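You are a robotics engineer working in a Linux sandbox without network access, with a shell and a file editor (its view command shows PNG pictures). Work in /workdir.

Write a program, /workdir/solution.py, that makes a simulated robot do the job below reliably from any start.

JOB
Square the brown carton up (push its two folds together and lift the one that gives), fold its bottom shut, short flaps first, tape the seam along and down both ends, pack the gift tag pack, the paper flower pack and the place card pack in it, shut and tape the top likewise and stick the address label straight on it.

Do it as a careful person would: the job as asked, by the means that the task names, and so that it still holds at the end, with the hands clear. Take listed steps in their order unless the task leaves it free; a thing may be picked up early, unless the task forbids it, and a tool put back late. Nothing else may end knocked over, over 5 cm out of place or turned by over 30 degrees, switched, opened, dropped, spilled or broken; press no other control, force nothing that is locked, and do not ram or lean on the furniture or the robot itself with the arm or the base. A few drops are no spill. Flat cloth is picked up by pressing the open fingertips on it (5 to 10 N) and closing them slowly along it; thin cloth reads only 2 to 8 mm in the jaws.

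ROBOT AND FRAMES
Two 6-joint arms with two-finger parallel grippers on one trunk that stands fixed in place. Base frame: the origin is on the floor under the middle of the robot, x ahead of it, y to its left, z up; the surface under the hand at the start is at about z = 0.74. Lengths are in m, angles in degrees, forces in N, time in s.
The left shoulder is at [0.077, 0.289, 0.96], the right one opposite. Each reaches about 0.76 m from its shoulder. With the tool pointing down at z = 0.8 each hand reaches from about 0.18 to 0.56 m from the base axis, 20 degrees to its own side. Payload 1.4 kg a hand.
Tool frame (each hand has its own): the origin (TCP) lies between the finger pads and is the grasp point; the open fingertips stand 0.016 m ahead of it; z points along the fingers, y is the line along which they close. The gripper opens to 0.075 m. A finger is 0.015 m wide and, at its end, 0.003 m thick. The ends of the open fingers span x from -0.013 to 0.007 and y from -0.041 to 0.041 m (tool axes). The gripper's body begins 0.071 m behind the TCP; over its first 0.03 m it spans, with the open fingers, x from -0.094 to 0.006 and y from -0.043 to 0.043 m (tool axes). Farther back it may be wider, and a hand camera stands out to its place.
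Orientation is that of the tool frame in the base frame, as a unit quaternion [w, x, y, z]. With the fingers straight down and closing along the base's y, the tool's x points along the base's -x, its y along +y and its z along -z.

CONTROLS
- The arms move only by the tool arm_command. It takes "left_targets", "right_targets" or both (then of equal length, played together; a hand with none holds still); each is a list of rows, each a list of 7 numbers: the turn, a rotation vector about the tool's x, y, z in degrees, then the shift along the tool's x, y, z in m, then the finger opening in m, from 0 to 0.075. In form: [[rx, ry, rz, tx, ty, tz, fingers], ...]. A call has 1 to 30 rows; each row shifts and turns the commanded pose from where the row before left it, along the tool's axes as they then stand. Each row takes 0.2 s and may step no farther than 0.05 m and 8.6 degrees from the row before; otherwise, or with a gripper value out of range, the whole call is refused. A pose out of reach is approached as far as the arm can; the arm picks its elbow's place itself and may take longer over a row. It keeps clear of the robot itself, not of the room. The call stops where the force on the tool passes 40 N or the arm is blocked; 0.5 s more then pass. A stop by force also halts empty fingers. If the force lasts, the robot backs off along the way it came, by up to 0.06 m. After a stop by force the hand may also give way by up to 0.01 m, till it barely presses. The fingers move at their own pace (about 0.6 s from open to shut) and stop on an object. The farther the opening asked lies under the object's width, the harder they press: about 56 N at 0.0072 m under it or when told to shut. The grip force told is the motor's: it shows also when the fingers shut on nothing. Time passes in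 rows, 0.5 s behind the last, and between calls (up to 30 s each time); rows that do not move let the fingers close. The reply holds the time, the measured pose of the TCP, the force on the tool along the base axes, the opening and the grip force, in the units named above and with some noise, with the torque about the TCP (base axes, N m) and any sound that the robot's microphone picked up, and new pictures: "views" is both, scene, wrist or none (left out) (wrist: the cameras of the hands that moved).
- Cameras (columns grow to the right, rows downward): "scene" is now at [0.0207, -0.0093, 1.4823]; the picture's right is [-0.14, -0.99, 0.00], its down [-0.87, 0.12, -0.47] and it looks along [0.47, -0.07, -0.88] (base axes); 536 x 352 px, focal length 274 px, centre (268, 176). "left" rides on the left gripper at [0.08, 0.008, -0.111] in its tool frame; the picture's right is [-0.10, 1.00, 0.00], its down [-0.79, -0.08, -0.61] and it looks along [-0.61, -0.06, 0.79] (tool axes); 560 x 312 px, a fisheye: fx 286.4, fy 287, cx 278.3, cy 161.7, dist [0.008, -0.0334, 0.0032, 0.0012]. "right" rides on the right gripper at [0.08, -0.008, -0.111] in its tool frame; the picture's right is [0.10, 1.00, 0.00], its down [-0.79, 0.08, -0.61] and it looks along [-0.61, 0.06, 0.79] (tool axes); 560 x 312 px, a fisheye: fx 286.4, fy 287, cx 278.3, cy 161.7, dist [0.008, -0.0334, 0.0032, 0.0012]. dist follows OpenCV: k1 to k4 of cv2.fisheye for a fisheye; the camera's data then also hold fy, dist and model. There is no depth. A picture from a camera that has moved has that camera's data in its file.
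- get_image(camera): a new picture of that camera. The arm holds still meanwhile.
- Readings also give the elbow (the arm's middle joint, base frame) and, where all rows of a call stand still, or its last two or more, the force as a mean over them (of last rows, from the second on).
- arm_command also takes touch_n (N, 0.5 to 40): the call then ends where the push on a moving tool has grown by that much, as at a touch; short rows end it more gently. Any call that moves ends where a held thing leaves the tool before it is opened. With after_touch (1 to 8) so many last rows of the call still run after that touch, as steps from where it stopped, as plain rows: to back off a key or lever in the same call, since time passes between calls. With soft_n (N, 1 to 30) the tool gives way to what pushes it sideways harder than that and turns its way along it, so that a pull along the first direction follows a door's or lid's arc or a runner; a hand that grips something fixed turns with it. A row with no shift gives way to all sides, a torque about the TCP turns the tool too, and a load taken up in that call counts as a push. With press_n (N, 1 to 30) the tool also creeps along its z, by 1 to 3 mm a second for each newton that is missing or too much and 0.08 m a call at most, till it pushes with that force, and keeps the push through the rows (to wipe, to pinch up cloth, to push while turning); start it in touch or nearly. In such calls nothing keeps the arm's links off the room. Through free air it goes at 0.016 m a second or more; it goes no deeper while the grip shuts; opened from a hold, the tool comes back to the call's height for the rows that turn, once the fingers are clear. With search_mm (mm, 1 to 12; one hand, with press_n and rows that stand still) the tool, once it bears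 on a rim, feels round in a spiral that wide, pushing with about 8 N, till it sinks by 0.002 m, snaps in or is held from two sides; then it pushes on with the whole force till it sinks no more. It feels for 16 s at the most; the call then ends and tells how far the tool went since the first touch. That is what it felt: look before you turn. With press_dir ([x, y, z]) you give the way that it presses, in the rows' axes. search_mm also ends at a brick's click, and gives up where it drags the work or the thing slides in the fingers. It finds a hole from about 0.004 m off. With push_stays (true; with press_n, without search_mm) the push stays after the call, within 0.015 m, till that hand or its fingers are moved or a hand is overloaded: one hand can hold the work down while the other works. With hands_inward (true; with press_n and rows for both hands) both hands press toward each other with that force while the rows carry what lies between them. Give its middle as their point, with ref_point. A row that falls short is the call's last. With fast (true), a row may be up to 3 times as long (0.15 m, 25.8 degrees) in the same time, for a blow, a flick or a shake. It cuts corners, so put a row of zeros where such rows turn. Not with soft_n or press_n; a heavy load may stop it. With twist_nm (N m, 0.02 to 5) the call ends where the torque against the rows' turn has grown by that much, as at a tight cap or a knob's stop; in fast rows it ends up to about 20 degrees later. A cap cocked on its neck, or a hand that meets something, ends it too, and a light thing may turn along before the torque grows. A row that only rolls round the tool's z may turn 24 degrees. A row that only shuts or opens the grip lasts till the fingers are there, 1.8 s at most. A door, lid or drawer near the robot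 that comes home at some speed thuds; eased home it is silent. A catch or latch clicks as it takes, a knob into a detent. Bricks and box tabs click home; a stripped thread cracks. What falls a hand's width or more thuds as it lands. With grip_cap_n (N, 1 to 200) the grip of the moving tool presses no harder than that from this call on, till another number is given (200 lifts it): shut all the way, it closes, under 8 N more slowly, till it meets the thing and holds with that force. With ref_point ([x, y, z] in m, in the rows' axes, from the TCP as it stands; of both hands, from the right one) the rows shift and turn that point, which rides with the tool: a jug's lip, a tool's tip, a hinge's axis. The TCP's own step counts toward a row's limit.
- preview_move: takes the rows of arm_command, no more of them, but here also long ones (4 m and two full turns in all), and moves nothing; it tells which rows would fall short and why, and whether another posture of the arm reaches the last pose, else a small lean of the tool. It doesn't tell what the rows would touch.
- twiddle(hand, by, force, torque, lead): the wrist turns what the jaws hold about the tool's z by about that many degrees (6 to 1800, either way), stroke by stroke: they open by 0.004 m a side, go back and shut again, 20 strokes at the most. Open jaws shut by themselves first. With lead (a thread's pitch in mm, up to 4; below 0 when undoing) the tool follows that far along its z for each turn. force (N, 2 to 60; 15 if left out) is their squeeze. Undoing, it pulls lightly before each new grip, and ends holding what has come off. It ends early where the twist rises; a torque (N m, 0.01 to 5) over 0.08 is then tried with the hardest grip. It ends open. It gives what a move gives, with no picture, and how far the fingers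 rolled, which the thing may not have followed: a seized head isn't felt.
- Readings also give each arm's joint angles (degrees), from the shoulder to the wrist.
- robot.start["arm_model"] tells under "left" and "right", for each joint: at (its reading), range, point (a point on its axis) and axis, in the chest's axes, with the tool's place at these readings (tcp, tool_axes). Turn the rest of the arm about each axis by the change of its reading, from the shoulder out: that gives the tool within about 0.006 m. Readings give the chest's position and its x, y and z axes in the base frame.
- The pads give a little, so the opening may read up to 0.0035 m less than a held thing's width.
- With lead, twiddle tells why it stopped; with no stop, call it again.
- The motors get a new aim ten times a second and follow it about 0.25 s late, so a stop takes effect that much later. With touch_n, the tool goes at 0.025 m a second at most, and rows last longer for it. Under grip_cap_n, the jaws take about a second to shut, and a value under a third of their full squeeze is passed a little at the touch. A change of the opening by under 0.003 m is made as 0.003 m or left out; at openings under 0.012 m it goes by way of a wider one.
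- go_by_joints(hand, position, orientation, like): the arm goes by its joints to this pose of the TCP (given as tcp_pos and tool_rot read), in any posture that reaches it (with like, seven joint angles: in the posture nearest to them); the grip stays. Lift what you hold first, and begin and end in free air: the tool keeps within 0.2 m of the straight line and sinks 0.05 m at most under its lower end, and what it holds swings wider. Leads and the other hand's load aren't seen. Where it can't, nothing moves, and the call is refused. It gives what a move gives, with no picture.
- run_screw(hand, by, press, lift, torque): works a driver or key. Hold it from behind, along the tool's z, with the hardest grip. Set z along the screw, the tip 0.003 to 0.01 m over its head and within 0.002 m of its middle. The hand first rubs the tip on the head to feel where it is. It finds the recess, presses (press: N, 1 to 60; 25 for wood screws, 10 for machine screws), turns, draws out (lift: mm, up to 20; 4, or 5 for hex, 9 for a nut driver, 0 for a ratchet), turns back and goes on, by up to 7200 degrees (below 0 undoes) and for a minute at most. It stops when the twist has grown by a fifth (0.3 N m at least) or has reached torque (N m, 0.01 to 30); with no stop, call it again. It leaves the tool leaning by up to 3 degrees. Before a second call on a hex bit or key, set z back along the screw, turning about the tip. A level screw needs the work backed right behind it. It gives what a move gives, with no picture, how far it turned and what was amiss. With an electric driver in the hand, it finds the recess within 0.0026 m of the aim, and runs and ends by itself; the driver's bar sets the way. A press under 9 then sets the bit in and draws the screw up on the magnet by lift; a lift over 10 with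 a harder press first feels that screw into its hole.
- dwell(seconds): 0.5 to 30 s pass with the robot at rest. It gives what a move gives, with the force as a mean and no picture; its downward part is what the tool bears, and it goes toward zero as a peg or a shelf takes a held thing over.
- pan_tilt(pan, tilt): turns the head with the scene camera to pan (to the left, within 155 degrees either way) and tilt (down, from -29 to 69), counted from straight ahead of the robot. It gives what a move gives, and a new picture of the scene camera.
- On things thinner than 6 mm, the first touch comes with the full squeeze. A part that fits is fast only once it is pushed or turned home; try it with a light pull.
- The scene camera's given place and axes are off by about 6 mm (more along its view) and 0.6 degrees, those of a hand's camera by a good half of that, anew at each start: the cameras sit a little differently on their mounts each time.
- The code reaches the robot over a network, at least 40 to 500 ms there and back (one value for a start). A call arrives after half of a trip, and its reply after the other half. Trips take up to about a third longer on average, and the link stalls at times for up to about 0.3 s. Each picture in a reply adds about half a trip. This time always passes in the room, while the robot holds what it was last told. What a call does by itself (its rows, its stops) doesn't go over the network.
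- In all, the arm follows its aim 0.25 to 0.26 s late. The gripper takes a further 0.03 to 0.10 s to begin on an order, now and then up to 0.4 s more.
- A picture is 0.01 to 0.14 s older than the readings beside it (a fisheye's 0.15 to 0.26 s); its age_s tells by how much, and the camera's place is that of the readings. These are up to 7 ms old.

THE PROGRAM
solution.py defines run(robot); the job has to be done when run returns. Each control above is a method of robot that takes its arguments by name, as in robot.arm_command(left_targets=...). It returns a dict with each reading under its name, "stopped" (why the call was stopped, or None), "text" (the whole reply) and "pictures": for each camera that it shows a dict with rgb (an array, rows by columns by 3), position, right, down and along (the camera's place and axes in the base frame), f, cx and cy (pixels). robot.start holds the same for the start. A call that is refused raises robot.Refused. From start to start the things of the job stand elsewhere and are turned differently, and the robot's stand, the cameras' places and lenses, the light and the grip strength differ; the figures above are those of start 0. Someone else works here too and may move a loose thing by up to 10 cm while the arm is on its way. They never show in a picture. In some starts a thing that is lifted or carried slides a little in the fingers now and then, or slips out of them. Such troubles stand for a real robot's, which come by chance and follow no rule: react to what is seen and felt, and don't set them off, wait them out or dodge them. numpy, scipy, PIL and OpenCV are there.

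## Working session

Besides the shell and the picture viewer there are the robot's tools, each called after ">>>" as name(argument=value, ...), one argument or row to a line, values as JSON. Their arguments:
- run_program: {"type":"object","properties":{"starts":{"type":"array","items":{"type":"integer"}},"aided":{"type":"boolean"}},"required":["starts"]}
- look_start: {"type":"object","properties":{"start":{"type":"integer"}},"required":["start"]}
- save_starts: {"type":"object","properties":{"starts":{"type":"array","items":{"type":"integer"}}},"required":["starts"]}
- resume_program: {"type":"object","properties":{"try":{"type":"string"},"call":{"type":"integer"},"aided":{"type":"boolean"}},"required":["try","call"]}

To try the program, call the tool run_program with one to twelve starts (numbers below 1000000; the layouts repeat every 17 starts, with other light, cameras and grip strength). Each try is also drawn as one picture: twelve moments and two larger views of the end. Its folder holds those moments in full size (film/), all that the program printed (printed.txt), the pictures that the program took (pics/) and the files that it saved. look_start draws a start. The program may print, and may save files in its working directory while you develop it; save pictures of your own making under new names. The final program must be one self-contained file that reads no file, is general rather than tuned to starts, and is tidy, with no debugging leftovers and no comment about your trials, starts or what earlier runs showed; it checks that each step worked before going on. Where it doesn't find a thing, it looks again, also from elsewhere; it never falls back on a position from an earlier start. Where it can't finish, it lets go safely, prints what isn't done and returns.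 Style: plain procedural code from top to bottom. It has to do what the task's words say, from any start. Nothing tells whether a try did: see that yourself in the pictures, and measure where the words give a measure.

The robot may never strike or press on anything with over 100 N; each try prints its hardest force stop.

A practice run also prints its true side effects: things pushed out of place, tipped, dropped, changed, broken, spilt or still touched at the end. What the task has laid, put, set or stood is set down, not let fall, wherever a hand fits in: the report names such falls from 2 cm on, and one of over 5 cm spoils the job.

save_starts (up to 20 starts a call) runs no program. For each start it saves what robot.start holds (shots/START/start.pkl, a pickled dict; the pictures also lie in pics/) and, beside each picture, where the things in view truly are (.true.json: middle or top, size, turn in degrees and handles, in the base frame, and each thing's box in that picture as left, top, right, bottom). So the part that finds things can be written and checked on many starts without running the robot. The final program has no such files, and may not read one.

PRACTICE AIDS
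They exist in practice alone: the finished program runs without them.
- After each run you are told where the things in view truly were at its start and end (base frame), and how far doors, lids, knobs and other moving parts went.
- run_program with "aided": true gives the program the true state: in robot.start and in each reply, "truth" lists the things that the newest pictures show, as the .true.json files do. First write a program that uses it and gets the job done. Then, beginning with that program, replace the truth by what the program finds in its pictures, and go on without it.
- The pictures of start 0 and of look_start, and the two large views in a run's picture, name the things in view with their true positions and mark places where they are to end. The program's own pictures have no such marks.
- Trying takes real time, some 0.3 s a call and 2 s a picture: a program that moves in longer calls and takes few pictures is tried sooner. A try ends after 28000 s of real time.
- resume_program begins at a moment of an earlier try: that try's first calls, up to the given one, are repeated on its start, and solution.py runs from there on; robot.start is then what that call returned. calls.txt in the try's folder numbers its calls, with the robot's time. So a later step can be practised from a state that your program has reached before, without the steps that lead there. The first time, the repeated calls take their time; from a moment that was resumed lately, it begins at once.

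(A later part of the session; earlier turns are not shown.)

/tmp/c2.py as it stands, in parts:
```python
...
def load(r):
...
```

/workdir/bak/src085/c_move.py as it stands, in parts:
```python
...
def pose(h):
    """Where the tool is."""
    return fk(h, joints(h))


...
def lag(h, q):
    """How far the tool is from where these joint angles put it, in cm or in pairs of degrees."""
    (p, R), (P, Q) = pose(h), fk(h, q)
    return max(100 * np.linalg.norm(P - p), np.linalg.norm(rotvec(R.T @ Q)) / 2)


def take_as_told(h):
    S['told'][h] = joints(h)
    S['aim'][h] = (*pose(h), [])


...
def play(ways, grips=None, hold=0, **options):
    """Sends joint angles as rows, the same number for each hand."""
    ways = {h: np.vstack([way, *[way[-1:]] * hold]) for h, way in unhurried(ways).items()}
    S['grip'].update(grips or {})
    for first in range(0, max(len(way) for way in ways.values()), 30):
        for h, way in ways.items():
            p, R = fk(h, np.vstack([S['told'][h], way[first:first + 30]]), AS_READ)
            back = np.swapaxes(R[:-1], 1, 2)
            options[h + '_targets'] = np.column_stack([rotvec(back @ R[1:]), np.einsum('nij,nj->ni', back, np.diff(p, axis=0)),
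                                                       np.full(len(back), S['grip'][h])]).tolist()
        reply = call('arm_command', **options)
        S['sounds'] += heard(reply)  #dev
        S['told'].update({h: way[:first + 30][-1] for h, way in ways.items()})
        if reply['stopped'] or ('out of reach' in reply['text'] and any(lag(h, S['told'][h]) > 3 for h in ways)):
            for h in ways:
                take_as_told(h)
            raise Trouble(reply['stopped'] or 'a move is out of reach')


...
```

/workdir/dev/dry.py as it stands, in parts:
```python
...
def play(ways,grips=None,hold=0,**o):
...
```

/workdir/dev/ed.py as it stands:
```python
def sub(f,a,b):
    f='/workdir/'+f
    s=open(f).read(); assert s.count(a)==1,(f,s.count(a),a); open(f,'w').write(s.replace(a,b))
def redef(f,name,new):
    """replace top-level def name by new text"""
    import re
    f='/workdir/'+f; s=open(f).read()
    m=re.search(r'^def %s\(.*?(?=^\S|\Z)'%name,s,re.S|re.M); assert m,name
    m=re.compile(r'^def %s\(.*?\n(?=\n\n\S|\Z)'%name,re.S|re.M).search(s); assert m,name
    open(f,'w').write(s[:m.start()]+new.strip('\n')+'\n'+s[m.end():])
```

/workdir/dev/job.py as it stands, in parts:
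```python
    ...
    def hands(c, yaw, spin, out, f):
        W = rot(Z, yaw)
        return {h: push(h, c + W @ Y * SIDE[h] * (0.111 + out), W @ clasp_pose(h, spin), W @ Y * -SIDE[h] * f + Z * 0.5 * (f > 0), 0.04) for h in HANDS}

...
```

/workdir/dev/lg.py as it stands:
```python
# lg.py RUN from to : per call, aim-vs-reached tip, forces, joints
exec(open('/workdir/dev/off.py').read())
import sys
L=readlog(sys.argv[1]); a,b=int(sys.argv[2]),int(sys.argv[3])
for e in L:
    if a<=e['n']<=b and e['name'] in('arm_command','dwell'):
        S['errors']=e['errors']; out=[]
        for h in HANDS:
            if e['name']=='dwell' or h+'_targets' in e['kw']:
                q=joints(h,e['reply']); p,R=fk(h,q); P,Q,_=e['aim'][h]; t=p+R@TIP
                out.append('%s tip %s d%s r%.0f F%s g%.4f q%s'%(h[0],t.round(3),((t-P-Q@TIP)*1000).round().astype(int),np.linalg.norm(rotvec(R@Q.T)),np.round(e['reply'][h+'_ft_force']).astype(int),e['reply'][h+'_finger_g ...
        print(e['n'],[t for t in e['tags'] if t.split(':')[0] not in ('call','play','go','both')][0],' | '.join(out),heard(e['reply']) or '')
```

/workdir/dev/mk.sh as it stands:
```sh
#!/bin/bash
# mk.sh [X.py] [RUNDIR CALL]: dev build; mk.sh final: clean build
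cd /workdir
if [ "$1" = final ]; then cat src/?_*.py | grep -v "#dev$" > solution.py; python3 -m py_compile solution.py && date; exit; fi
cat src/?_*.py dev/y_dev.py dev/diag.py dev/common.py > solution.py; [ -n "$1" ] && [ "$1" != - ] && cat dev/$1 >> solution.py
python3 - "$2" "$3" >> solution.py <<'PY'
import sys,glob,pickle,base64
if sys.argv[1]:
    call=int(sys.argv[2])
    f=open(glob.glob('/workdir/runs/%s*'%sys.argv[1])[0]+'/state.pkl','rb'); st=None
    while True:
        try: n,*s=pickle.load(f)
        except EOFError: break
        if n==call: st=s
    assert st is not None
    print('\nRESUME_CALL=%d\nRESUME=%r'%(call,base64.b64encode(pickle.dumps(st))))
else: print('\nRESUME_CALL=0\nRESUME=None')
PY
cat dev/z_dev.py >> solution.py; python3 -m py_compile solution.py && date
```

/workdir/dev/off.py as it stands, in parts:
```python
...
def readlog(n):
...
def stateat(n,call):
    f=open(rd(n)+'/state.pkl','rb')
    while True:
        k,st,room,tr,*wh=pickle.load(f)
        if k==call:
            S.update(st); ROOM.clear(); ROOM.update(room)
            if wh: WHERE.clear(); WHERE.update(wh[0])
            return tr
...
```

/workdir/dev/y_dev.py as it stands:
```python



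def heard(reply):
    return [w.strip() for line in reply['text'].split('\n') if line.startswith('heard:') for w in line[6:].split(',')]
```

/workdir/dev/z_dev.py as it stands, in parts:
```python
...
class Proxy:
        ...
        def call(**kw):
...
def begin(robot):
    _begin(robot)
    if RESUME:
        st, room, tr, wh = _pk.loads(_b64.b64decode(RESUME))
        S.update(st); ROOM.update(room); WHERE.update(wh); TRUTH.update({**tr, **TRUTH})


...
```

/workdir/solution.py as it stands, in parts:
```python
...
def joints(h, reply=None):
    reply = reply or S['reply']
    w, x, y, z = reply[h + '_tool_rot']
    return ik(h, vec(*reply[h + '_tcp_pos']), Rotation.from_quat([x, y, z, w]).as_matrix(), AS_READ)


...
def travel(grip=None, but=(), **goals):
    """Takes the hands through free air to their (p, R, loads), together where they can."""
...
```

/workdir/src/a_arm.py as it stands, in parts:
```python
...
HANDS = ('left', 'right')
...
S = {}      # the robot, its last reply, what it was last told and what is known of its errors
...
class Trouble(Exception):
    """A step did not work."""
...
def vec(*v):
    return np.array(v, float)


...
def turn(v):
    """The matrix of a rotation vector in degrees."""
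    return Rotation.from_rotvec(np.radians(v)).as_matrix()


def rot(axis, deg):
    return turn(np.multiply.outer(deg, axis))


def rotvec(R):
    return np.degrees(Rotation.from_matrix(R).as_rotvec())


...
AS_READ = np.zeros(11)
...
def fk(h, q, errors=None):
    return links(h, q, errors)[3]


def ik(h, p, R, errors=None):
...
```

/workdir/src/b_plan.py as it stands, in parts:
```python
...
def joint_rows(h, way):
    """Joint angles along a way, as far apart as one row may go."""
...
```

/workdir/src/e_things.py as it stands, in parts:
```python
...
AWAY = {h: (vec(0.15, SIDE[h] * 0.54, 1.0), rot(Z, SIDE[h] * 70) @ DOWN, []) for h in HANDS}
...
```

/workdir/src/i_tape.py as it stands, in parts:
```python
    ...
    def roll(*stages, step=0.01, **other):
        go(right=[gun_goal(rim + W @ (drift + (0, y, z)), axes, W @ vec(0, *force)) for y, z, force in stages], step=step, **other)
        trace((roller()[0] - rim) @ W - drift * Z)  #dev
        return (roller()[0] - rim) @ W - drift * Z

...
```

```bash
cd /workdir; ls runs | tail -12; cat dev/x6.py; cat > /tmp/b1.py <<'E'
exec(open('/workdir/dev/off.py').read())
import sys
def rd(n): return '/workdir/runs/'+n
for r in sys.argv[1:]:
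    L=readlog(r)
    f=open(rd(r)+'/state.pkl','rb'); ST={}
    while True:
        try: k,st,*_=pickle.load(f); ST[k]=st
        except EOFError: break
    for e in L:
        if e['name']!='arm_command' or 'right_targets' not in e['kw'] or e['n']-1 not in ST: continue
        st=ST[e['n']-1]; S.update(st); h='right'
        p,R=fk(h,st['told'][h],AS_READ)
        for row in e['kw']['right_targets']:
            p=p+R@vec(*row[3:6]); R=R@turn(row[:3])
        q=joints(h,e['reply']); P,Q=fk(h,q); P0,Q0=fk(h,q,AS_READ)
        d=np.linalg.norm(P-p)*1000; a=np.linalg.norm(rotvec(R.T@Q))
        if d>45 or e['reply']['stopped']:
            print(r,e['n'],'B' if e['reply']['stopped'] else '-','true-cmd %.0f mm %.1f deg'%(d,a),((P-p)*1000).round(),'read-cmd %.0f %.1f'%(np.linalg.norm(P0-p)*1000,np.linalg.norm(rotvec(R.T@Q0))),'true-read %.0f'%(1000*np.linalg.norm(P-P0)),q.round(),len(e['kw']['right_targets']))
E
python3 /tmp/b1.py $(ls runs | grep -E '^08[678]_start12')
```

```text
084_start8
085_start15
086_start1
086_start10
086_start12
086_start14
086_start2
086_start32
086_start5
086_start9
087_start12
088_start12

def run(robot):
    begin(robot)
    travel(**AWAY)
    h = 'right'
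    q = vec(4, -15, 128, -18, 94, 8)
    play({h: joint_rows(h, np.linspace(S['told'][h], q, 30))[1:]})
    for pitch in (45, 60, 70, 78, 86, 95, 110):
        line = []
        for z in (1.1, 1.15, 1.2, 1.26):
            for x in (0.38, 0.42, 0.5):
                q = ik(h, vec(x, -0.28, z), rot(Y, pitch) @ rot(Z, 8))
                if leeway(q) < 2 or room_gap(h, q) < 0.01:
                    line.append('.')
                    continue
                try:
                    play({h: joint_rows(h, np.linspace(S['told'][h], q, 30))[1:]})
                    line.append('o')
                except Trouble as t:
                    line.append('B' if 'blocked' in str(t) and lag(h, q) < 1 else '?')
            line.append(' ')
        print(pitch, ''.join(line))
086_start12 53 - true-cmd 55 mm 10.4 deg [35. 41. -6.] read-cmd 1 0.7 true-read 55 [-76.   4.  93.  72.  93.  -5.] 13
086_start12 84 - true-cmd 45 mm 11.9 deg [ 24.  -7. -38.] read-cmd 3 1.2 true-read 43 [ 32. -37. 171. -13. 120. -74.] 4
086_start12 129 - true-cmd 48 mm 10.2 deg [22. 41. -8.] read-cmd 3 0.1 true-read 50 [-59.  55.  72.  43.  92.  95.] 7
086_start12 130 - true-cmd 49 mm 10.4 deg [ 23.  42. -10.] read-cmd 2 0.3 true-read 49 [-59.  55.  72.  43.  93.  95.] 3
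086_start12 131 - true-cmd 46 mm 10.4 deg [ 17.  40. -16.] read-cmd 8 2.2 true-read 49 [-59.  51.  70.  50.  92.  96.] 2
086_start12 132 - true-cmd 67 mm 13.1 deg [ 36.   8. -56.] read-cmd 15 4.6 true-read 54 [-45. -18. 123. -24.  44.   8.] 20
086_start12 133 B true-cmd 95 mm 19.1 deg [ 33.   5. -89.] read-cmd 39 9.2 true-read 60 [  4. -39. 134. -11.  95.   8.] 7
086_start12 134 B true-cmd 68 mm 12.6 deg [ 30.   6. -61.] read-cmd 11 2.5 true-read 59 [  4. -39. 134.  -8.  95.   8.] 8
086_start12 135 B true-cmd 62 mm 11.3 deg [ 29.   6. -55.] read-cmd 6 1.4 true-read 58 [  4. -39. 135.  -7.  94.   9.] 8
086_start12 136 B true-cmd 60 mm 10.8 deg [ 28.   6. -52.] read-cmd 3 1.1 true-read 58 [  4. -39. 135.  -6.  94.  10.] 8
086_start12 137 B true-cmd 59 mm 10.4 deg [ 29.   6. -51.] read-cmd 2 1.0 true-read 57 [  4. -39. 135.  -6.  94.  11.] 8
086_start12 138 B true-cmd 58 mm 10.4 deg [ 28.   6. -51.] read-cmd 1 1.0 true-read 57 [  4. -39. 135.  -6.  94.  12.] 8
086_start12 139 B true-cmd 58 mm 10.4 deg [ 28.   6. -51.] read-cmd 2 0.9 true-read 57 [  5. -39. 135.  -5.  95.  13.] 8
086_start12 140 B true-cmd 58 mm 10.4 deg [ 28.   6. -51.] read-cmd 2 1.1 true-read 57 [  4. -39. 134.  -5.  94.  14.] 8
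087_start12 13 B true-cmd 0 mm 0.4 deg [ 0.  0. -0.] read-cmd 0 0.4 true-read 0 [  4. -38. 133. -17.  94.   8.] 1
088_start12 3 B true-cmd 0 mm 0.2 deg [-0. -0. -0.] read-cmd 0 0.2 true-read 0 [  5. -34. 151. -72.  93.   5.] 7
088_start12 4 B true-cmd 5 mm 1.1 deg [-4. -1.  4.] read-cmd 5 1.1 true-read 0 [  4. -22. 145. -79.  93.   5.] 1
088_start12 6 B true-cmd 8 mm 2.1 deg [ 2. -0. -8.] read-cmd 8 2.1 true-read 0 [  5. -38. 165. -65.  95.   5.] 4
088_start12 7 B true-cmd 14 mm 3.5 deg [-4. -1. 13.] read-cmd 14 3.5 true-read 0 [  4. -22. 159. -81.  94.   6.] 1
088_start12 9 B true-cmd 15 mm 3.8 deg [  6.   0. -14.] read-cmd 15 3.8 true-read 0 [  5. -42. 154. -48.  95.   5.] 3
088_start12 10 B true-cmd 14 mm 3.0 deg [-6. -1. 12.] read-cmd 14 3.0 true-read 0 [  4. -30. 150. -63.  94.   6.] 1
088_start12 12 B true-cmd 6 mm 1.8 deg [ 2.  1. -6.] read-cmd 6 1.8 true-read 0 [  6. -43. 141. -36.  95.   5.] 3
088_start12 13 B true-cmd 7 mm 1.2 deg [-2. -1.  7.] read-cmd 7 1.2 true-read 0 [  4. -33. 137. -46.  94.   6.] 1
088_start12 15 B true-cmd 5 mm 2.1 deg [-2. -0. -5.] read-cmd 5 2.1 true-read 0 [  6. -43. 168. -53.  95.   6.] 5
088_start12 16 B true-cmd 11 mm 3.6 deg [-3. -0. 10.] read-cmd 11 3.6 true-read 0 [  4. -23. 163. -74.  94.   7.] 1
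088_start12 18 B true-cmd 16 mm 4.5 deg [  5.  -0. -15.] read-cmd 16 4.5 true-read 0 [  5. -45. 157. -37.  95.   6.] 3
088_start12 21 B true-cmd 3 mm 0.4 deg [-2.  2.  1.] read-cmd 3 0.4 true-read 0 [  6. -47. 146. -30.  96.   6.] 3
088_start12 22 B true-cmd 10 mm 2.0 deg [-3. -1.  9.] read-cmd 10 2.0 true-read 0 [  4. -35. 143. -39.  94.   7.] 1
088_start12 27 B true-cmd 10 mm 3.0 deg [  0.  -1. -10.] read-cmd 10 3.0 true-read 0 [  5. -47. 161. -33.  95.   7.] 5
088_start12 30 B true-cmd 4 mm 0.8 deg [-1. -2. -3.] read-cmd 4 0.8 true-read 0 [  5. -48. 150. -23.  95.   7.] 3
088_start12 39 B true-cmd 4 mm 0.3 deg [-2. -0.  3.] read-cmd 4 0.3 true-read 0 [  5. -48. 154. -20.  95.   8.] 5
```

```bash
cd /workdir; cat runs/088_start12/printed.txt; cat > /tmp/b2.py <<'E'
exec(open('/workdir/dev/off.py').read())
import sys
def rd(n): return '/workdir/runs/'+n
stateat('086_start12',130); ERR=dict(S['errors']); print(ERR)
for r in ['088_start12']:
    L=readlog(r)
    for e in L:
        if e['name']!='arm_command': continue
        h='right'; S['errors']=ERR
        q=joints(h,e['reply']); P,Q=fk(h,q); P0,Q0=fk(h,q,AS_READ)
        print(e['n'],'B' if e['reply']['stopped'] else '-','true-read %.0f'%(1000*np.linalg.norm(P-P0)),((P-P0)*1000).round(),q.round(),'pitch %.0f'%(q[1:4].sum()),P0.round(2),np.round(e['reply']['right_joint angles']),np.round(e['reply']['right_ft_force']),len(e['kw']['right_targets']),'t %.1f'%e['reply']['t'])
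print(L[2]['reply']['text'])
E
python3 /tmp/b2.py
```

```text
45 ... ... ... BBo 
60 ... ??o ??o BBo 
70 ??o ?oo BBo ooo 
78 ?oo Boo ooo ooo 
86 Boo ooo ooo ooo 
95 ooo ooo ooo ooo 
110 ooo ooo ooo ooo 
{'left': array([-0.1107,  1.0639, -0.1631,  1.9857,  0.3861, -2.5208,  7.9198, -1.6227, -1.8617,  0.0952, -0.7778]), 'right': array([-0.04  ,  0.2539,  0.7292,  9.1038, -2.1694, -1.8723, 39.5142,  1.1914, -6.3353, -0.1172, -0.4005])}
1 - true-read 50 [30. 40.  1.] [-69.   6.  93.  80.  90.   0.] pitch 180 [ 0.15 -0.54  1.  ] [-70.   6.   0.  93.  80.  90.   0.] [ 0. -3.  2.] 9 t 2.7
2 - true-read 54 [ 24.   5. -48.] [  5. -15. 128. -18.  95.   8.] pitch 95 [ 0.49 -0.27  1.11] [  5. -15.   0. 128. -18.  95.   8.] [1. 0. 1.] 14 t 6.4
3 B true-read 74 [ 58.   8. -45.] [  5. -34. 151. -72.  93.   5.] pitch 45 [ 0.38 -0.28  1.26] [  5. -34.   0. 151. -72.  93.   5.] [-0.  1. -0.] 7 t 9.1
4 B true-read 74 [ 59.   8. -44.] [  4. -22. 145. -79.  93.   5.] pitch 44 [ 0.42 -0.28  1.26] [  4. -22.   0. 145. -80.  93.   5.] [-0.  0. -0.] 1 t 10.7
5 - true-read 74 [ 59.   7. -44.] [  3.  -3. 130. -84.  92.   6.] pitch 44 [ 0.5  -0.28  1.26] [  3.  -2.   0. 130. -84.  92.   6.] [-4. -1. -1.] 2 t 11.9
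6 B true-read 68 [ 47.   7. -49.] [  5. -38. 165. -65.  95.   5.] pitch 62 [ 0.38 -0.28  1.14] [  5. -38.   0. 165. -66.  95.   5.] [-0.  0.  2.] 4 t 14.0
7 B true-read 70 [ 50.   7. -48.] [  4. -22. 159. -81.  94.   6.] pitch 56 [ 0.42 -0.28  1.16] [  4. -22.   0. 159. -81.  94.   6.] [ 0. -1. -1.] 1 t 15.6
8 - true-read 68 [ 47.   7. -48.] [  3.  -1. 144. -82.  93.   6.] pitch 60 [ 0.5  -0.28  1.15] [  3.  -1.   0. 144. -82.  93.   6.] [-1. -1. -1.] 2 t 16.8
9 B true-read 68 [ 46.   7. -50.] [  5. -42. 154. -48.  95.   5.] pitch 64 [ 0.39 -0.28  1.19] [  5. -42.   0. 154. -48.  95.   5.] [ 2. -0.  2.] 3 t 18.8
10 B true-read 70 [ 51.   7. -48.] [  4. -30. 150. -63.  94.   6.] pitch 57 [ 0.41 -0.28  1.21] [  4. -30.   0. 150. -63.  94.   6.] [-1.  0.  1.] 1 t 20.3
11 - true-read 69 [ 49.   7. -49.] [  3.  -9. 137. -69.  93.   6.] pitch 59 [ 0.5  -0.28  1.2 ] [  3.  -9.   0. 137. -69.  93.   6.] [-4. -0. -0.] 2 t 21.6
12 B true-read 70 [ 48.   7. -49.] [  6. -43. 141. -36.  95.   5.] pitch 62 [ 0.38 -0.28  1.25] [  6. -43.   0. 141. -36.  95.   5.] [-0.  0.  0.] 3 t 23.6
13 B true-read 70 [ 50.   7. -49.] [  4. -33. 137. -46.  94.   6.] pitch 59 [ 0.42 -0.28  1.27] [  4. -33.   0. 137. -46.  94.   6.] [-0.  0. -0.] 1 t 25.1
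14 - true-read 70 [ 50.   7. -49.] [  3. -13. 126. -54.  93.   6.] pitch 59 [ 0.5  -0.28  1.26] [  3. -13.   0. 126. -55.  93.   6.] [-4. -0. -2.] 2 t 26.4
15 B true-read 65 [ 40.   6. -50.] [  6. -43. 168. -53.  95.   6.] pitch 72 [ 0.38 -0.28  1.1 ] [  6. -42.   0. 168. -54.  95.   6.] [-1. -0.  0.] 5 t 28.8
16 B true-read 66 [ 43.   6. -50.] [  4. -23. 163. -74.  94.   7.] pitch 66 [ 0.42 -0.28  1.11] [  4. -23.   0. 163. -73.  94.   6.] [-1.  1.  2.] 1 t 30.3
17 - true-read 64 [ 40.   6. -49.] [  3.  -1. 147. -76.  93.   7.] pitch 71 [ 0.5  -0.28  1.09] [  3.  -1.   0. 147. -76.  93.   7.] [ 0.  1. -2.] 2 t 31.6
18 B true-read 64 [ 39.   6. -51.] [  5. -45. 157. -37.  95.   6.] pitch 74 [ 0.38 -0.28  1.13] [  5. -45.   0. 157. -37.  95.   6.] [-1. -1. -1.] 3 t 33.5
19 - true-read 67 [ 44.   7. -50.] [  4. -33. 153. -53.  94.   7.] pitch 67 [ 0.42 -0.28  1.16] [  4. -33.   0. 153. -53.  94.   7.] [-3. -0. -1.] 1 t 34.6
20 - true-read 66 [ 44.   6. -50.] [  3. -11. 140. -62.  93.   7.] pitch 66 [ 0.5  -0.28  1.17] [  3. -11.   0. 140. -62.  93.   7.] [-3. -0. -0.] 2 t 35.8
21 B true-read 66 [ 43.   7. -50.] [  6. -47. 146. -30.  96.   6.] pitch 70 [ 0.38 -0.28  1.2 ] [  6. -47.   0. 146. -30.  96.   6.] [ 2. -1.  0.] 3 t 37.8
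22 B true-read 67 [ 44.   7. -50.] [  4. -35. 143. -39.  94.   7.] pitch 68 [ 0.42 -0.28  1.21] [  4. -35.   0. 143. -39.  94.   7.] [ 0.  0. -2.] 1 t 39.3
23 - true-read 66 [ 42.   6. -50.] [  3. -14. 131. -48.  93.   7.] pitch 69 [ 0.5  -0.28  1.2 ] [  3. -14.   0. 131. -48.  93.   7.] [-4.  0. -0.] 2 t 40.5
24 - true-read 67 [ 43.   7. -50.] [  5. -44. 132. -18.  95.   6.] pitch 70 [ 0.38 -0.28  1.26] [  5. -44.   0. 132. -18.  95.   6.] [2. 0. 2.] 3 t 42.0
25 - true-read 66 [ 43.   7. -50.] [  4. -35. 129. -25.  93.   7.] pitch 70 [ 0.42 -0.28  1.26] [  4. -34.   0. 129. -25.  93.   7.] [-2.  1. -3.] 1 t 43.0
26 - true-read 66 [ 43.   7. -50.] [  3. -16. 119. -33.  93.   7.] pitch 69 [ 0.5  -0.28  1.26] [  3. -16.   0. 119. -33.  93.   7.] [-3.  0. -3.] 2 t 44.3
27 B true-read 61 [ 34.   6. -50.] [  5. -47. 161. -33.  95.   7.] pitch 81 [ 0.38 -0.28  1.09] [  5. -46.   0. 161. -34.  95.   7.] [1. 1. 1.] 5 t 46.6
28 - true-read 63 [ 37.   6. -50.] [  4. -32. 157. -49.  93.   7.] pitch 75 [ 0.42 -0.28  1.11] [  4. -32.   0. 157. -49.  93.   7.] [-2. -1. -0.] 1 t 47.7
29 - true-read 62 [ 37.   6. -50.] [  2.  -9. 143. -58.  92.   8.] pitch 75 [ 0.5  -0.28  1.11] [  2.  -9.   0. 143. -58.  92.   8.] [-2. -0. -0.] 2 t 48.9
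30 B true-read 62 [ 36.   6. -51.] [  5. -48. 150. -23.  95.   7.] pitch 79 [ 0.38 -0.28  1.15] [  5. -48.   0. 150. -23.  95.   7.] [ 1. -1.  1.] 3 t 50.9
31 - true-read 63 [ 38.   6. -51.] [  4. -36. 146. -34.  94.   7.] pitch 76 [ 0.42 -0.28  1.16] [  4. -36.   0. 146. -34.  94.   7.] [-3.  1. -2.] 1 t 52.1
32 - true-read 63 [ 38.   6. -50.] [  3. -15. 134. -45.  93.   7.] pitch 75 [ 0.5  -0.28  1.17] [  3. -15.   0. 134. -44.  93.   7.] [-3. -0. -1.] 2 t 53.3
33 - true-read 64 [ 38.   6. -51.] [  5. -47. 138. -15.  95.   7.] pitch 77 [ 0.38 -0.28  1.21] [  5. -46.   0. 138. -15.  95.   7.] [ 0. -1.  3.] 3 t 54.8
34 - true-read 64 [ 38.   6. -51.] [  4. -37. 135. -23.  94.   7.] pitch 76 [ 0.42 -0.28  1.21] [  4. -36.   0. 135. -23.  94.   7.] [-1. -1. -1.] 1 t 55.8
35 - true-read 64 [ 38.   6. -50.] [  3. -17. 125. -32.  93.   7.] pitch 75 [ 0.5  -0.28  1.22] [  3. -17.   0. 124. -32.  93.   7.] [-2.  2. -2.] 2 t 57.1
36 - true-read 64 [ 39.   7. -50.] [  5. -42. 123.  -5.  95.   7.] pitch 76 [ 0.38 -0.28  1.27] [  5. -42.   0. 123.  -5.  95.   7.] [1. 1. 1.] 3 t 58.5
37 - true-read 64 [ 38.   6. -50.] [  4. -34. 121. -10.  94.   7.] pitch 76 [ 0.42 -0.28  1.27] [  4. -34.   0. 120. -10.  94.   7.] [-2.  0. -3.] 1 t 59.6
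38 - true-read 64 [ 38.   6. -50.] [  3. -17. 110. -18.  93.   7.] pitch 76 [ 0.5  -0.28  1.27] [  3. -17.   0. 110. -18.  93.   7.] [-2. -0. -2.] 2 t 60.8
39 B true-read 59 [ 31.   5. -50.] [  5. -48. 154. -20.  95.   8.] pitch 86 [ 0.38 -0.28  1.1 ] [  5. -48.   0. 154. -20.  95.   8.] [1. 0. 0.] 5 t 63.2
40 - true-read 59 [ 32.   5. -50.] [  5. -35. 150. -31.  94.   8.] pitch 84 [ 0.42 -0.28  1.11] [  4. -34.   0. 150. -31.  94.   8.] [-2.  0. -0.] 1 t 64.2
41 - true-read 59 [ 31.   6. -50.] [  3. -13. 137. -41.  93.   8.] pitch 84 [ 0.5  -0.28  1.11] [  3. -13.   0. 137. -41.  93.   8.] [-3.  0. -0.] 2 t 65.5
42 - true-read 59 [ 31.   6. -50.] [  5. -47. 142. -10.  95.   8.] pitch 86 [ 0.38 -0.28  1.15] [  5. -46.   0. 142. -10.  95.   8.] [0. 0. 2.] 3 t 67.0
43 - true-read 59 [ 32.   6. -50.] [  4. -36. 139. -18.  94.   8.] pitch 85 [ 0.42 -0.28  1.16] [  4. -36.   0. 139. -18.  94.   8.] [-2.  0. -2.] 1 t 68.0
44 - true-read 59 [ 32.   6. -50.] [  3. -16. 128. -28.  93.   8.] pitch 84 [ 0.5  -0.28  1.16] [  3. -16.   0. 128. -28.  93.   8.] [-2.  1. -2.] 2 t 69.3
45 - true-read 60 [ 32.   6. -50.] [  6. -44. 130.  -1.  96.   8.] pitch 85 [ 0.38 -0.28  1.2 ] [  6. -44.   0. 130.  -1.  96.   8.] [1. 1. 2.] 3 t 70.7
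46 - true-read 60 [ 32.   6. -50.] [  4. -35. 128.  -8.  94.   8.] pitch 85 [ 0.42 -0.28  1.2 ] [  4. -35.   0. 128.  -8.  94.   8.] [-2.  0. -2.] 1 t 71.8
47 - true-read 60 [ 32.   6. -50.] [  3. -17. 118. -16.  93.   8.] pitch 84 [ 0.5  -0.28  1.21] [  3. -17.   0. 118. -16.  93.   8.] [-3. -1. -2.] 2 t 73.0
48 - true-read 60 [ 33.   6. -50.] [  6. -39. 114.  10.  96.   8.] pitch 85 [ 0.38 -0.28  1.27] [  6. -39.   0. 114.  10.  96.   8.] [ 0. -2.  2.] 3 t 74.5
49 - true-read 60 [ 32.   6. -50.] [  4. -32. 112.   5.  94.   8.] pitch 85 [ 0.42 -0.28  1.26] [  4. -31.   0. 112.   5.  94.   8.] [-3.  1. -3.] 1 t 75.6
50 - true-read 60 [ 32.   6. -50.] [  3. -15. 102.  -2.  93.   8.] pitch 85 [ 0.5  -0.28  1.27] [  3. -15.   0. 102.  -2.  93.   8.] [-3. -0. -3.] 2 t 76.9
51 - true-read 54 [ 24.   5. -48.] [  5. -46. 145.  -3.  95.   8.] pitch 95 [ 0.38 -0.28  1.1 ] [  5. -46.   0. 144.  -4.  95.   8.] [ 1. -0.  1.] 5 t 78.7
52 - true-read 55 [ 25.   5. -48.] [  4. -34. 141. -13.  94.   8.] pitch 94 [ 0.42 -0.28  1.11] [  4. -34.   0. 141. -13.  94.   8.] [-1.  0. -3.] 1 t 79.7
53 - true-read 55 [ 25.   5. -48.] [  3. -14. 129. -22.  93.   8.] pitch 93 [ 0.5  -0.28  1.11] [  3. -14.   0. 129. -22.  93.   8.] [-3. -1. -1.] 2 t 81.0
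54 - true-read 55 [ 25.   5. -48.] [  6. -43. 132.   5.  96.   8.] pitch 95 [ 0.38 -0.28  1.15] [  6. -43.   0. 132.   5.  96.   8.] [ 1. -0.  2.] 3 t 82.4
55 - true-read 55 [ 25.   5. -48.] [  5. -33. 130.  -2.  95.   8.] pitch 94 [ 0.42 -0.28  1.15] [  5. -34.   0. 130.  -2.  95.   8.] [-2.  1. -2.] 1 t 83.5
56 - true-read 55 [ 25.   5. -48.] [  3. -15. 119. -10.  93.   8.] pitch 93 [ 0.5  -0.28  1.16] [  3. -15.   0. 119. -10.  93.   8.] [-3.  0. -2.] 2 t 84.7
57 - true-read 55 [ 26.   5. -48.] [  5. -39. 119.  14.  96.   9.] pitch 94 [ 0.38 -0.28  1.21] [  5. -39.   0. 119.  14.  96.   8.] [1. 0. 2.] 3 t 86.1
58 - true-read 55 [ 26.   5. -48.] [  4. -31. 117.   8.  94.   8.] pitch 94 [ 0.42 -0.28  1.2 ] [  4. -31.   0. 117.   8.  94.   8.] [-2.  0. -2.] 1 t 87.2
59 - true-read 55 [ 26.   6. -48.] [  3. -14. 107.   1.  93.   8.] pitch 94 [ 0.5  -0.28  1.2 ] [  3. -14.   0. 107.   1.  93.   8.] [-3.  1. -2.] 2 t 88.5
60 - true-read 55 [ 27.   5. -48.] [  6. -33. 102.  24.  96.   8.] pitch 94 [ 0.38 -0.28  1.26] [  6. -33.   0. 102.  24.  96.   8.] [ 1. -0.  2.] 3 t 89.9
61 - true-read 55 [ 26.   5. -48.] [  5. -26.  99.  20.  95.   8.] pitch 94 [ 0.42 -0.28  1.26] [  5. -26.   0.  99.  20.  95.   8.] [-2.  1. -2.] 1 t 91.0
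62 - true-read 55 [ 26.   6. -48.] [  3. -10.  89.  15.  94.   8.] pitch 94 [ 0.5  -0.28  1.27] [  3. -10.   0.  89.  15.  94.   8.] [-3. -0. -3.] 2 t 92.2
63 - true-read 46 [ 16.   4. -43.] [  5. -38. 129.  18.  95.  10.] pitch 110 [ 0.38 -0.28  1.1 ] [  5. -38.   0. 129.  18.  95.  10.] [ 0. -0.  0.] 5 t 94.0
64 - true-read 47 [ 16.   4. -44.] [  4. -29. 126.  12.  94.   9.] pitch 109 [ 0.42 -0.28  1.1 ] [  4. -28.   0. 126.  12.  94.   9.] [-1.  1. -2.] 1 t 95.1
65 - true-read 47 [ 16.   5. -44.] [  3. -10. 114.   5.  93.   9.] pitch 108 [ 0.5  -0.28  1.1 ] [  3. -10.   0. 114.   5.  93.   9.] [-3. -0. -2.] 2 t 96.4
66 - true-read 47 [ 16.   5. -43.] [  4. -34. 115.  27.  94.   9.] pitch 109 [ 0.38 -0.28  1.16] [  4. -34.   0. 115.  27.  94.   9.] [1. 1. 2.] 3 t 97.8
67 - true-read 47 [ 16.   5. -43.] [  3. -26. 112.  23.  93.   9.] pitch 109 [ 0.42 -0.28  1.15] [  4. -26.   0. 112.  23.  93.   9.] [-2.  1. -2.] 1 t 98.9
68 - true-read 47 [ 16.   5. -43.] [  3.  -9. 100.  18.  93.   9.] pitch 109 [ 0.5  -0.28  1.16] [  3.  -9.   0. 100.  18.  93.   9.] [-3. -1. -3.] 2 t 100.1
69 - true-read 47 [ 17.   4. -43.] [  5. -29. 101.  37.  95.  10.] pitch 109 [ 0.38 -0.28  1.2 ] [  5. -29.   0. 101.  37.  95.  10.] [1. 0. 2.] 3 t 101.6
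70 - true-read 46 [ 16.   5. -43.] [  4. -22.  98.  33.  94.   9.] pitch 109 [ 0.42 -0.28  1.2 ] [  4. -22.   0.  98.  33.  94.  10.] [-2. -0. -3.] 1 t 102.6
71 - true-read 47 [ 17.   5. -43.] [ 3. -5. 85. 28. 93.  9.] pitch 108 [ 0.5  -0.28  1.21] [ 3. -5.  0. 85. 28. 93.  9.] [-3.  1. -3.] 2 t 103.8
72 - true-read 46 [ 17.   5. -43.] [  5. -21.  80.  50.  95.  10.] pitch 109 [ 0.38 -0.28  1.27] [  5. -21.   0.  80.  50.  95.  10.] [-1.  1. -2.] 3 t 105.5
73 - true-read 46 [ 17.   5. -43.] [  4. -14.  75.  47.  94.   9.] pitch 109 [ 0.42 -0.28  1.27] [  4. -13.   0.  75.  47.  94.   9.] [-1. -0. -3.] 1 t 106.6
74 - true-read 46 [ 17.   5. -43.] [ 3.  3. 62. 45. 93.  9.] pitch 109 [ 0.5  -0.28  1.27] [ 3.  3.  0. 62. 45. 93.  9.] [-3.  0. -5.] 2 t 107.8
t: 9.1
left_tcp_pos: [0.1485, 0.5412, 1.0003]
left_tool_rot: [-0.002, -0.574, 0.819, 0.001]
left_ft_force: [-0.5, -0.7, -0.8]
left_ft_torque: [0.0, 0.0, 0.01]
left_finger_gap: 0.0751
left_gripper_force: 0.1
left_joint angles: [-69.7, 6.5, 0.0, 93.1, 80.5, 90.2, 0.3]
left_elbow: [0.077, 0.3472, 1.222]
right_tcp_pos: [0.38, -0.28, 1.2599]
right_tool_rot: [0.921, 0.027, 0.383, 0.064]
right_ft_force: [-0.4, 0.7, -0.3]
right_ft_torque: [0.0, -0.03, 0.03]
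right_finger_gap: 0.0751
right_gripper_force: 0.1
right_joint angles: [4.7, -33.5, 0.0, 150.7, -72.2, 93.4, 4.6]
right_elbow: [-0.0649, -0.3099, 1.18]
right joints allow a turn about the tool's z of: [90.0, -90.0]
chest position: [-0.0001, 0.0001, 0.96]
chest axes: [[1.0, 0.0, 0.0], [0.0, 1.0, 0.0], [0.0, 0.0, 1.0]]
head pan, tilt: [-13.8, 53.3]
stops so far: 1
stopped in row 7 (right hand): the arm was blocked; the commanded pose is now the measured one
```

```bash
cd /workdir; cat > dev/x7.py <<'E'

def run(robot):
    begin(robot)
    travel(**AWAY)
    h = 'right'
    q = vec(4, -15, 128, -18, 94, 8)
    play({h: joint_rows(h, np.linspace(S['told'][h], q, 30))[1:]})
    q = ik(h, vec(0.38, -0.28, 1.2), rot(Y, 60) @ rot(Z, 8))
    try:
        play({h: joint_rows(h, np.linspace(S['told'][h], q, 30))[1:]})
    except Trouble as t:
        print('there', t)
    sign = 1
    for name, opt in dict(plain={}, soft=dict(soft_n=30), fast=dict(fast=True), touch=dict(touch_n=40), twist=dict(twist_nm=5), press=dict(press_n=1),
                          cap=dict(grip_cap_n=200), ref=dict(ref_point=[0, 0, -0.1]), after=dict(touch_n=40, after_touch=1)).items():
        for rows in ([[0, 0, 0, 0, 0.004 * sign, 0, 0.075]] * 3, [[0, 0, 0, 0, -0.004 * sign, 0, 0.075]] * 3 + [[0, 0, 0, 0, 0, 0, 0.075]] * 2):
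            t0, p0 = S['reply']['t'], vec(*S['reply']['right_tcp_pos'])
            try:
                r = call('arm_command', right_targets=rows, **opt)
                print(name, len(rows), r['stopped'], round(r['t'] - t0, 1), ((r['right_tcp_pos'] - p0) * 1000).round(), r['text'].split('\n')[-1][:90])
            except Trouble as t:
                print(name, 'refused', str(t)[:100])
    r = call('arm_command', left_targets=[[0, 0, 0, 0, 0.004, 0, 0.075]]); print('left only', r['stopped'])
    r = call('dwell', seconds=1); print('dwell', r['stopped'])
    t0 = r['t']
    try:
        r = call('go_by_joints', hand=h, position=list(vec(*r['right_tcp_pos']) + Z * 0.01), orientation=r['right_tool_rot'], like=r['right_joint angles'])
        print('joints', r['stopped'], round(r['t'] - t0, 1), r['text'].split('\n')[-1][:120])
    except Trouble as t:
        print('joints refused', t)
E
dev/mk.sh x7.py
```

```text
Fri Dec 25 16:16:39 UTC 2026
```

>>> run_program(
  starts=[12],
  aided=true,
)

```text
start 12: the program ran to its end; ended at 52 s after 24 calls; force stops 0; side effects: none; picture: runs/089_start12/film.png
truly, at the start (base frame, m): brown carton middle [0.435, -0.229, 0.742], turned -81.0 degrees; gift tag pack middle [0.375, -0.003, 0.752], turned -114.0 degrees; brown carton inside top [0.396, -0.235, 0.818], turned -81.0 degrees; paper flower pack middle [0.361, 0.122, 0.757], turned -82.0 degrees; place card pack middle [0.498, 0.031, 0.755], turned 55.0 degrees; address label middle [0.627, 0.054, 0.815], turned -67.0 degrees; brown carton left bottom flap middle [0.351, -0.207, 0.748], turned to 0.0 degrees (shut 90.0, open 0.0); brown carton front bottom flap middle [0.352, -0.242, 0.742], turned to 0.0 degrees (shut 90.0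, open 0.0); brown carton left wall middle [0.43, -0.194, 0.748], turned to 2.0 degrees (shut 90.0, open 0.0); brown carton back bottom flap middle [0.376, -0.39, 0.751], turned to 0.0 degrees (shut 90.0, open 0.0); brown carton back wall middle [0.459, -0.377, 0.751], turned to 178.0 degrees (shut 90.0, open 0.0); brown carton left top flap middle [0.509, -0.182, 0.748], turned to 0.0 degrees (shut 90.0, open 0.0); brown carton front top flap middle [0.518, -0.216, 0.742], turned to 0.0 degrees (shut 90.0, open 0.0); brown carton back top flap middle [0.542, -0.364, 0.751], turned to 0.0 degrees (shut 90.0, open 0.0); blue tape gun middle [0.494, -0.563, 0.769], turned 7.0 degrees
truly, at the end (base frame, m): brown carton middle [0.435, -0.229, 0.742], turned -81.0 degrees; gift tag pack middle [0.375, -0.003, 0.752], turned -114.0 degrees; brown carton inside top [0.396, -0.235, 0.818], turned -81.0 degrees; paper flower pack middle [0.361, 0.122, 0.757], turned -82.0 degrees; place card pack middle [0.498, 0.031, 0.755], turned 55.0 degrees; address label middle [0.627, 0.054, 0.815], turned -67.0 degrees; brown carton left wall middle [0.43, -0.194, 0.748], turned to 2.0 degrees (shut 90.0, open 0.0); brown carton back wall middle [0.459, -0.377, 0.751], turned to 178.0 degrees (shut 90.0, open 0.0); brown carton left bottom flap middle [0.351, -0.207, 0.748], turned to 0.0 degrees (shut 90.0, open 0.0); brown carton front bottom flap middle [0.352, -0.242, 0.742], turned to 0.0 degrees (shut 90.0, open 0.0); brown carton back bottom flap middle [0.376, -0.39, 0.751], turned to 0.0 degrees (shut 90.0, open 0.0); brown carton left top flap middle [0.509, -0.182, 0.748], turned to 0.0 degrees (shut 90.0, open 0.0); brown carton front top flap middle [0.518, -0.216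, 0.742], turned to 0.0 degrees (shut 90.0, open 0.0); brown carton back top flap middle [0.542, -0.364, 0.751], turned to 0.0 degrees (shut 90.0, open 0.0)
truly, parts that move: brown carton left bottom flap turns from 90 (shut) to 0 (open) degrees: 0 at the start, 0 to 0 on the way, 0 at the end; brown carton front bottom flap turns from 90 (shut) to 0 (open) degrees: 0 at the start, 0 to 0 on the way, 0 at the end; brown carton left wall turns from 90 (shut) to 0 (open) degrees: 2 at the start, 2 to 2 on the way, 2 at the end; brown carton back bottom flap turns from 90 (shut) to 0 (open) degrees: 0 at the start, 0 to 0 on the way, 0 at the end; brown carton back wall turns from 90 (shut) to 0 (open) degrees: 178 at the start, 178 to 178 on the way, 178 at the end; brown carton left top flap turns from 90 (shut) to 0 (open) degrees: 0 at the start, 0 to 0 on the way, 0 at the end; brown carton front top flap turns from 90 (shut) to 0 (open) degrees: 0 at the start, 0 to 0 on the way, 0 at the end; brown carton back top flap turns from 90 (shut) to 0 (open) degrees: 0 at the start, 0 to 0 on the way, 0 at the end
2.  1.] stopped in row 3 (right hand): the arm was blocked; the commanded pose is now the measured
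touch 5 stopped in row 5 (right hand): the arm was blocked; the commanded pose is now the measured one 2.4 [  1. -13.  -3.] stopped in row 5 (right hand): the arm was blocked; the commanded pose is now the measured
twist 3 stopped in row 3 (right hand): the arm was blocked; the commanded pose is now the measured one 2.0 [-1. 12.  1.] stopped in row 3 (right hand): the arm was blocked; the commanded pose is now the measured
twist 5 stopped in row 5 (right hand): the arm was blocked; the commanded pose is now the measured one 2.3 [  1. -12.  -3.] stopped in row 5 (right hand): the arm was blocked; the commanded pose is now the measured
press 3 stopped in row 3 (right hand): the arm was blocked; the commanded pose is now the measured one 2.1 [-1. 12.  3.] stopped in row 3 (right hand): the arm was blocked; the commanded pose is now the measured
press 5 stopped in row 5 (right hand): the arm was blocked; the commanded pose is now the measured one 2.3 [  2. -12.  -2.] stopped in row 5 (right hand): the arm was blocked; the commanded pose is now the measured
cap 3 stopped in row 3 (right hand): the arm was blocked; the commanded pose is now the measured one 2.0 [-1. 12.  1.] stopped in row 3 (right hand): the arm was blocked; the commanded pose is now the measured
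cap 5 stopped in row 5 (right hand): the arm was blocked; the commanded pose is now the measured one 2.3 [  1. -13.  -1.] stopped in row 5 (right hand): the arm was blocked; the commanded pose is now the measured
ref 3 stopped in row 3 (right hand): the arm was blocked; the commanded pose is now the measured one 2.0 [-1. 13.  2.] stopped in row 3 (right hand): the arm was blocked; the commanded pose is now the measured
ref 5 stopped in row 5 (right hand): the arm was blocked; the commanded pose is now the measured one 2.3 [  1. -13.  -1.] stopped in row 5 (right hand): the arm was blocked; the commanded pose is now the measured
after 3 stopped in row 3 (right hand): the arm was blocked; the commanded pose is now the measured one 2.0 [-1. 13.  1.] stopped in row 3 (right hand): the arm was blocked; the commanded pose is now the measured
after 5 stopped in row 5 (right hand): the arm was blocked; the commanded pose is now the measured one 2.3 [  1. -12.  -2.] stopped in row 5 (right hand): the arm was blocked; the commanded pose is now the measured
left only None
dwell None
joints None 1.1 stops so far: 19
```

```bash
cd /workdir; cut -c1-40,85-120 runs/089_start12/printed.txt
```

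```text
there stopped in row 5 (right hand): thethe measured one
plain 3 stopped in row 3 (right hand): tw the measured one 2.0 [-1. 12.  3.]
plain 5 stopped in row 5 (right hand): tw the measured one 2.3 [  1. -12.  -
soft 3 stopped in row 3 (right hand): th the measured one 1.9 [-0. 12.  0.] 
soft 5 stopped in row 5 (right hand): th the measured one 2.4 [  1. -12.  -2
fast 3 stopped in row 3 (right hand): th the measured one 1.9 [-1. 12.  1.] 
fast 5 stopped in row 5 (right hand): th the measured one 2.4 [  1. -13.  -2
touch 3 stopped in row 3 (right hand): tw the measured one 1.9 [-1. 12.  1.]
touch 5 stopped in row 5 (right hand): tw the measured one 2.4 [  1. -13.  -
twist 3 stopped in row 3 (right hand): tw the measured one 2.0 [-1. 12.  1.]
twist 5 stopped in row 5 (right hand): tw the measured one 2.3 [  1. -12.  -
press 3 stopped in row 3 (right hand): tw the measured one 2.1 [-1. 12.  3.]
press 5 stopped in row 5 (right hand): tw the measured one 2.3 [  2. -12.  -
cap 3 stopped in row 3 (right hand): thethe measured one 2.0 [-1. 12.  1.] s
cap 5 stopped in row 5 (right hand): thethe measured one 2.3 [  1. -13.  -1.
ref 3 stopped in row 3 (right hand): thethe measured one 2.0 [-1. 13.  2.] s
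ref 5 stopped in row 5 (right hand): thethe measured one 2.3 [  1. -13.  -1.
after 3 stopped in row 3 (right hand): tw the measured one 2.0 [-1. 13.  1.]
after 5 stopped in row 5 (right hand): tw the measured one 2.3 [  1. -12.  -
left only None
dwell None
joints None 1.1 stops so far: 19
```

```bash
cd /workdir; python3 - <<'E'
exec(open('dev/ed.py').read())
redef('src/c_move.py','anchor','''
def restate(h):
    """Rows are steps from the commanded pose. This sets that pose outright."""
    p, R = fk(h, S['told'][h], AS_READ)
    call('go_by_joints', hand=h, position=p.tolist(), orientation=np.roll(Rotation.from_matrix(R).as_quat(), 1).tolist(),
         like=S['reply'][h + '_joint angles'])


def anchor(h):
    if lag(h, S['told'][h]) > 1:
        take_as_told(h)
        restate(h)


def after_stop(why, rows):
    """A stop drops the orders of both hands. A soft arm may count as blocked though it has come to its last row: then they are given again."""
    arrived = 'blocked' in why and 'row %d ' % rows in why and all(lag(h, S['told'][h]) < 6 for h in HANDS)
    if not arrived:
        for h in HANDS:
            take_as_told(h)
    for h in HANDS[::-1]:
        restate(h)
    print('B' if arrived else '', end='')  #dev
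    if not arrived:
        raise Trouble(why)
''')
sub('src/c_move.py',"""            for h in ways:
                take_as_told(h)
            raise Trouble(reply['stopped'] or 'a move is out of reach')
""","""            after_stop(reply['stopped'] or 'a move is out of reach', len(back))
""")
E
sed -n 25,75p src/c_move.py; python3 dev/lg.py 086_start12 125 134 | cut -c1-220
```

```text
    return S['reply'][h + '_finger_gap']


def lag(h, q):
    """How far the tool is from where these joint angles put it, in cm or in pairs of degrees."""
    (p, R), (P, Q) = pose(h), fk(h, q)
    return max(100 * np.linalg.norm(P - p), np.linalg.norm(rotvec(R.T @ Q)) / 2)


def take_as_told(h):
    S['told'][h] = joints(h)
    S['aim'][h] = (*pose(h), [])


def restate(h):
    """Rows are steps from the commanded pose. This sets that pose outright."""
    p, R = fk(h, S['told'][h], AS_READ)
    call('go_by_joints', hand=h, position=p.tolist(), orientation=np.roll(Rotation.from_matrix(R).as_quat(), 1).tolist(),
         like=S['reply'][h + '_joint angles'])


def anchor(h):
    if lag(h, S['told'][h]) > 1:
        take_as_told(h)
        restate(h)


def after_stop(why, rows):
    """A stop drops the orders of both hands. A soft arm may count as blocked though it has come to its last row: then they are given again."""
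    arrived = 'blocked' in why and 'row %d ' % rows in why and all(lag(h, S['told'][h]) < 6 for h in HANDS)
    if not arrived:
        for h in HANDS:
            take_as_told(h)
    for h in HANDS[::-1]:
        restate(h)
    print('B' if arrived else '', end='')  #dev
    if not arrived:
        raise Trouble(why)


def unhurried(ways):
    """Adds rows where an elbow nears or leaves the stretch: there the hand keeps to its readings only if the arm goes slowly."""
    ways = {h: np.vstack([S['told'][h], way]) for h, way in ways.items()}
    strain = np.max([np.abs(np.diff(2.4 / np.sin(np.radians(np.maximum(way[:, 2] - 14, 14) / 2)))) for way in ways.values()], 0)
    at = np.concatenate([k + np.arange(1, n + 1) / n for k, n in enumerate(strain.astype(int) + 1)])
    return {h: np.column_stack([np.interp(at, range(len(way)), joint) for joint in way.T]) for h, way in ways.items()}


def play(ways, grips=None, hold=0, **options):
    """Sends joint angles as rows, the same number for each hand."""
    ways = {h: np.vstack([way, *[way[-1:]] * hold]) for h, way in unhurried(ways).items()}
125 lay_strip:1482 l tip [ 0.424 -0.127  0.905] d[-4  3 -5] r1 F[ 2 -2 14] g0.0521 q[38 75 27] 
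126 travel:402 r tip [ 0.454 -0.626  0.877] d[ 103 -295 -139] r149 F[ 5 -5  0] g0.0751 q[48 54 68] 
127 fingers:370 r tip [ 0.453 -0.626  0.876] d[1 1 0] r0 F[ 3 -2  0] g0.0751 q[48 54 68] 
129 take_gun:1371 r tip [ 0.378 -0.678  0.749] d[ 0 -1  3] r0 F[-3  5  1] g0.0599 q[55 72 43] 
130 fingers:370 r tip [ 0.378 -0.677  0.748] d[0 0 2] r0 F[-3  3  0] g0.0219 q[55 72 43] 
131 take_gun:1378 r tip [ 0.379 -0.676  0.786] d[1 2 0] r1 F[-2  2 -5] g0.0219 q[51 70 50] 
132 swing_gun:1341 r tip [ 0.467 -0.473  1.154] d[ 1 -1  1] r0 F[ 0  0 -4] g0.0219 q[-18 123 -24] 
133 roll:1475 r tip [ 0.453 -0.274  1.131] d[ -4  -2 -16] r4 F[ 1  0 -3] g0.0219 q[-39 134 -11] 
134 clear_hands:1904 r tip [ 0.451 -0.274  1.119] d[ -2   0 -12] r3 F[-1  0 -1] g0.0219 q[-39 134  -8] 
```

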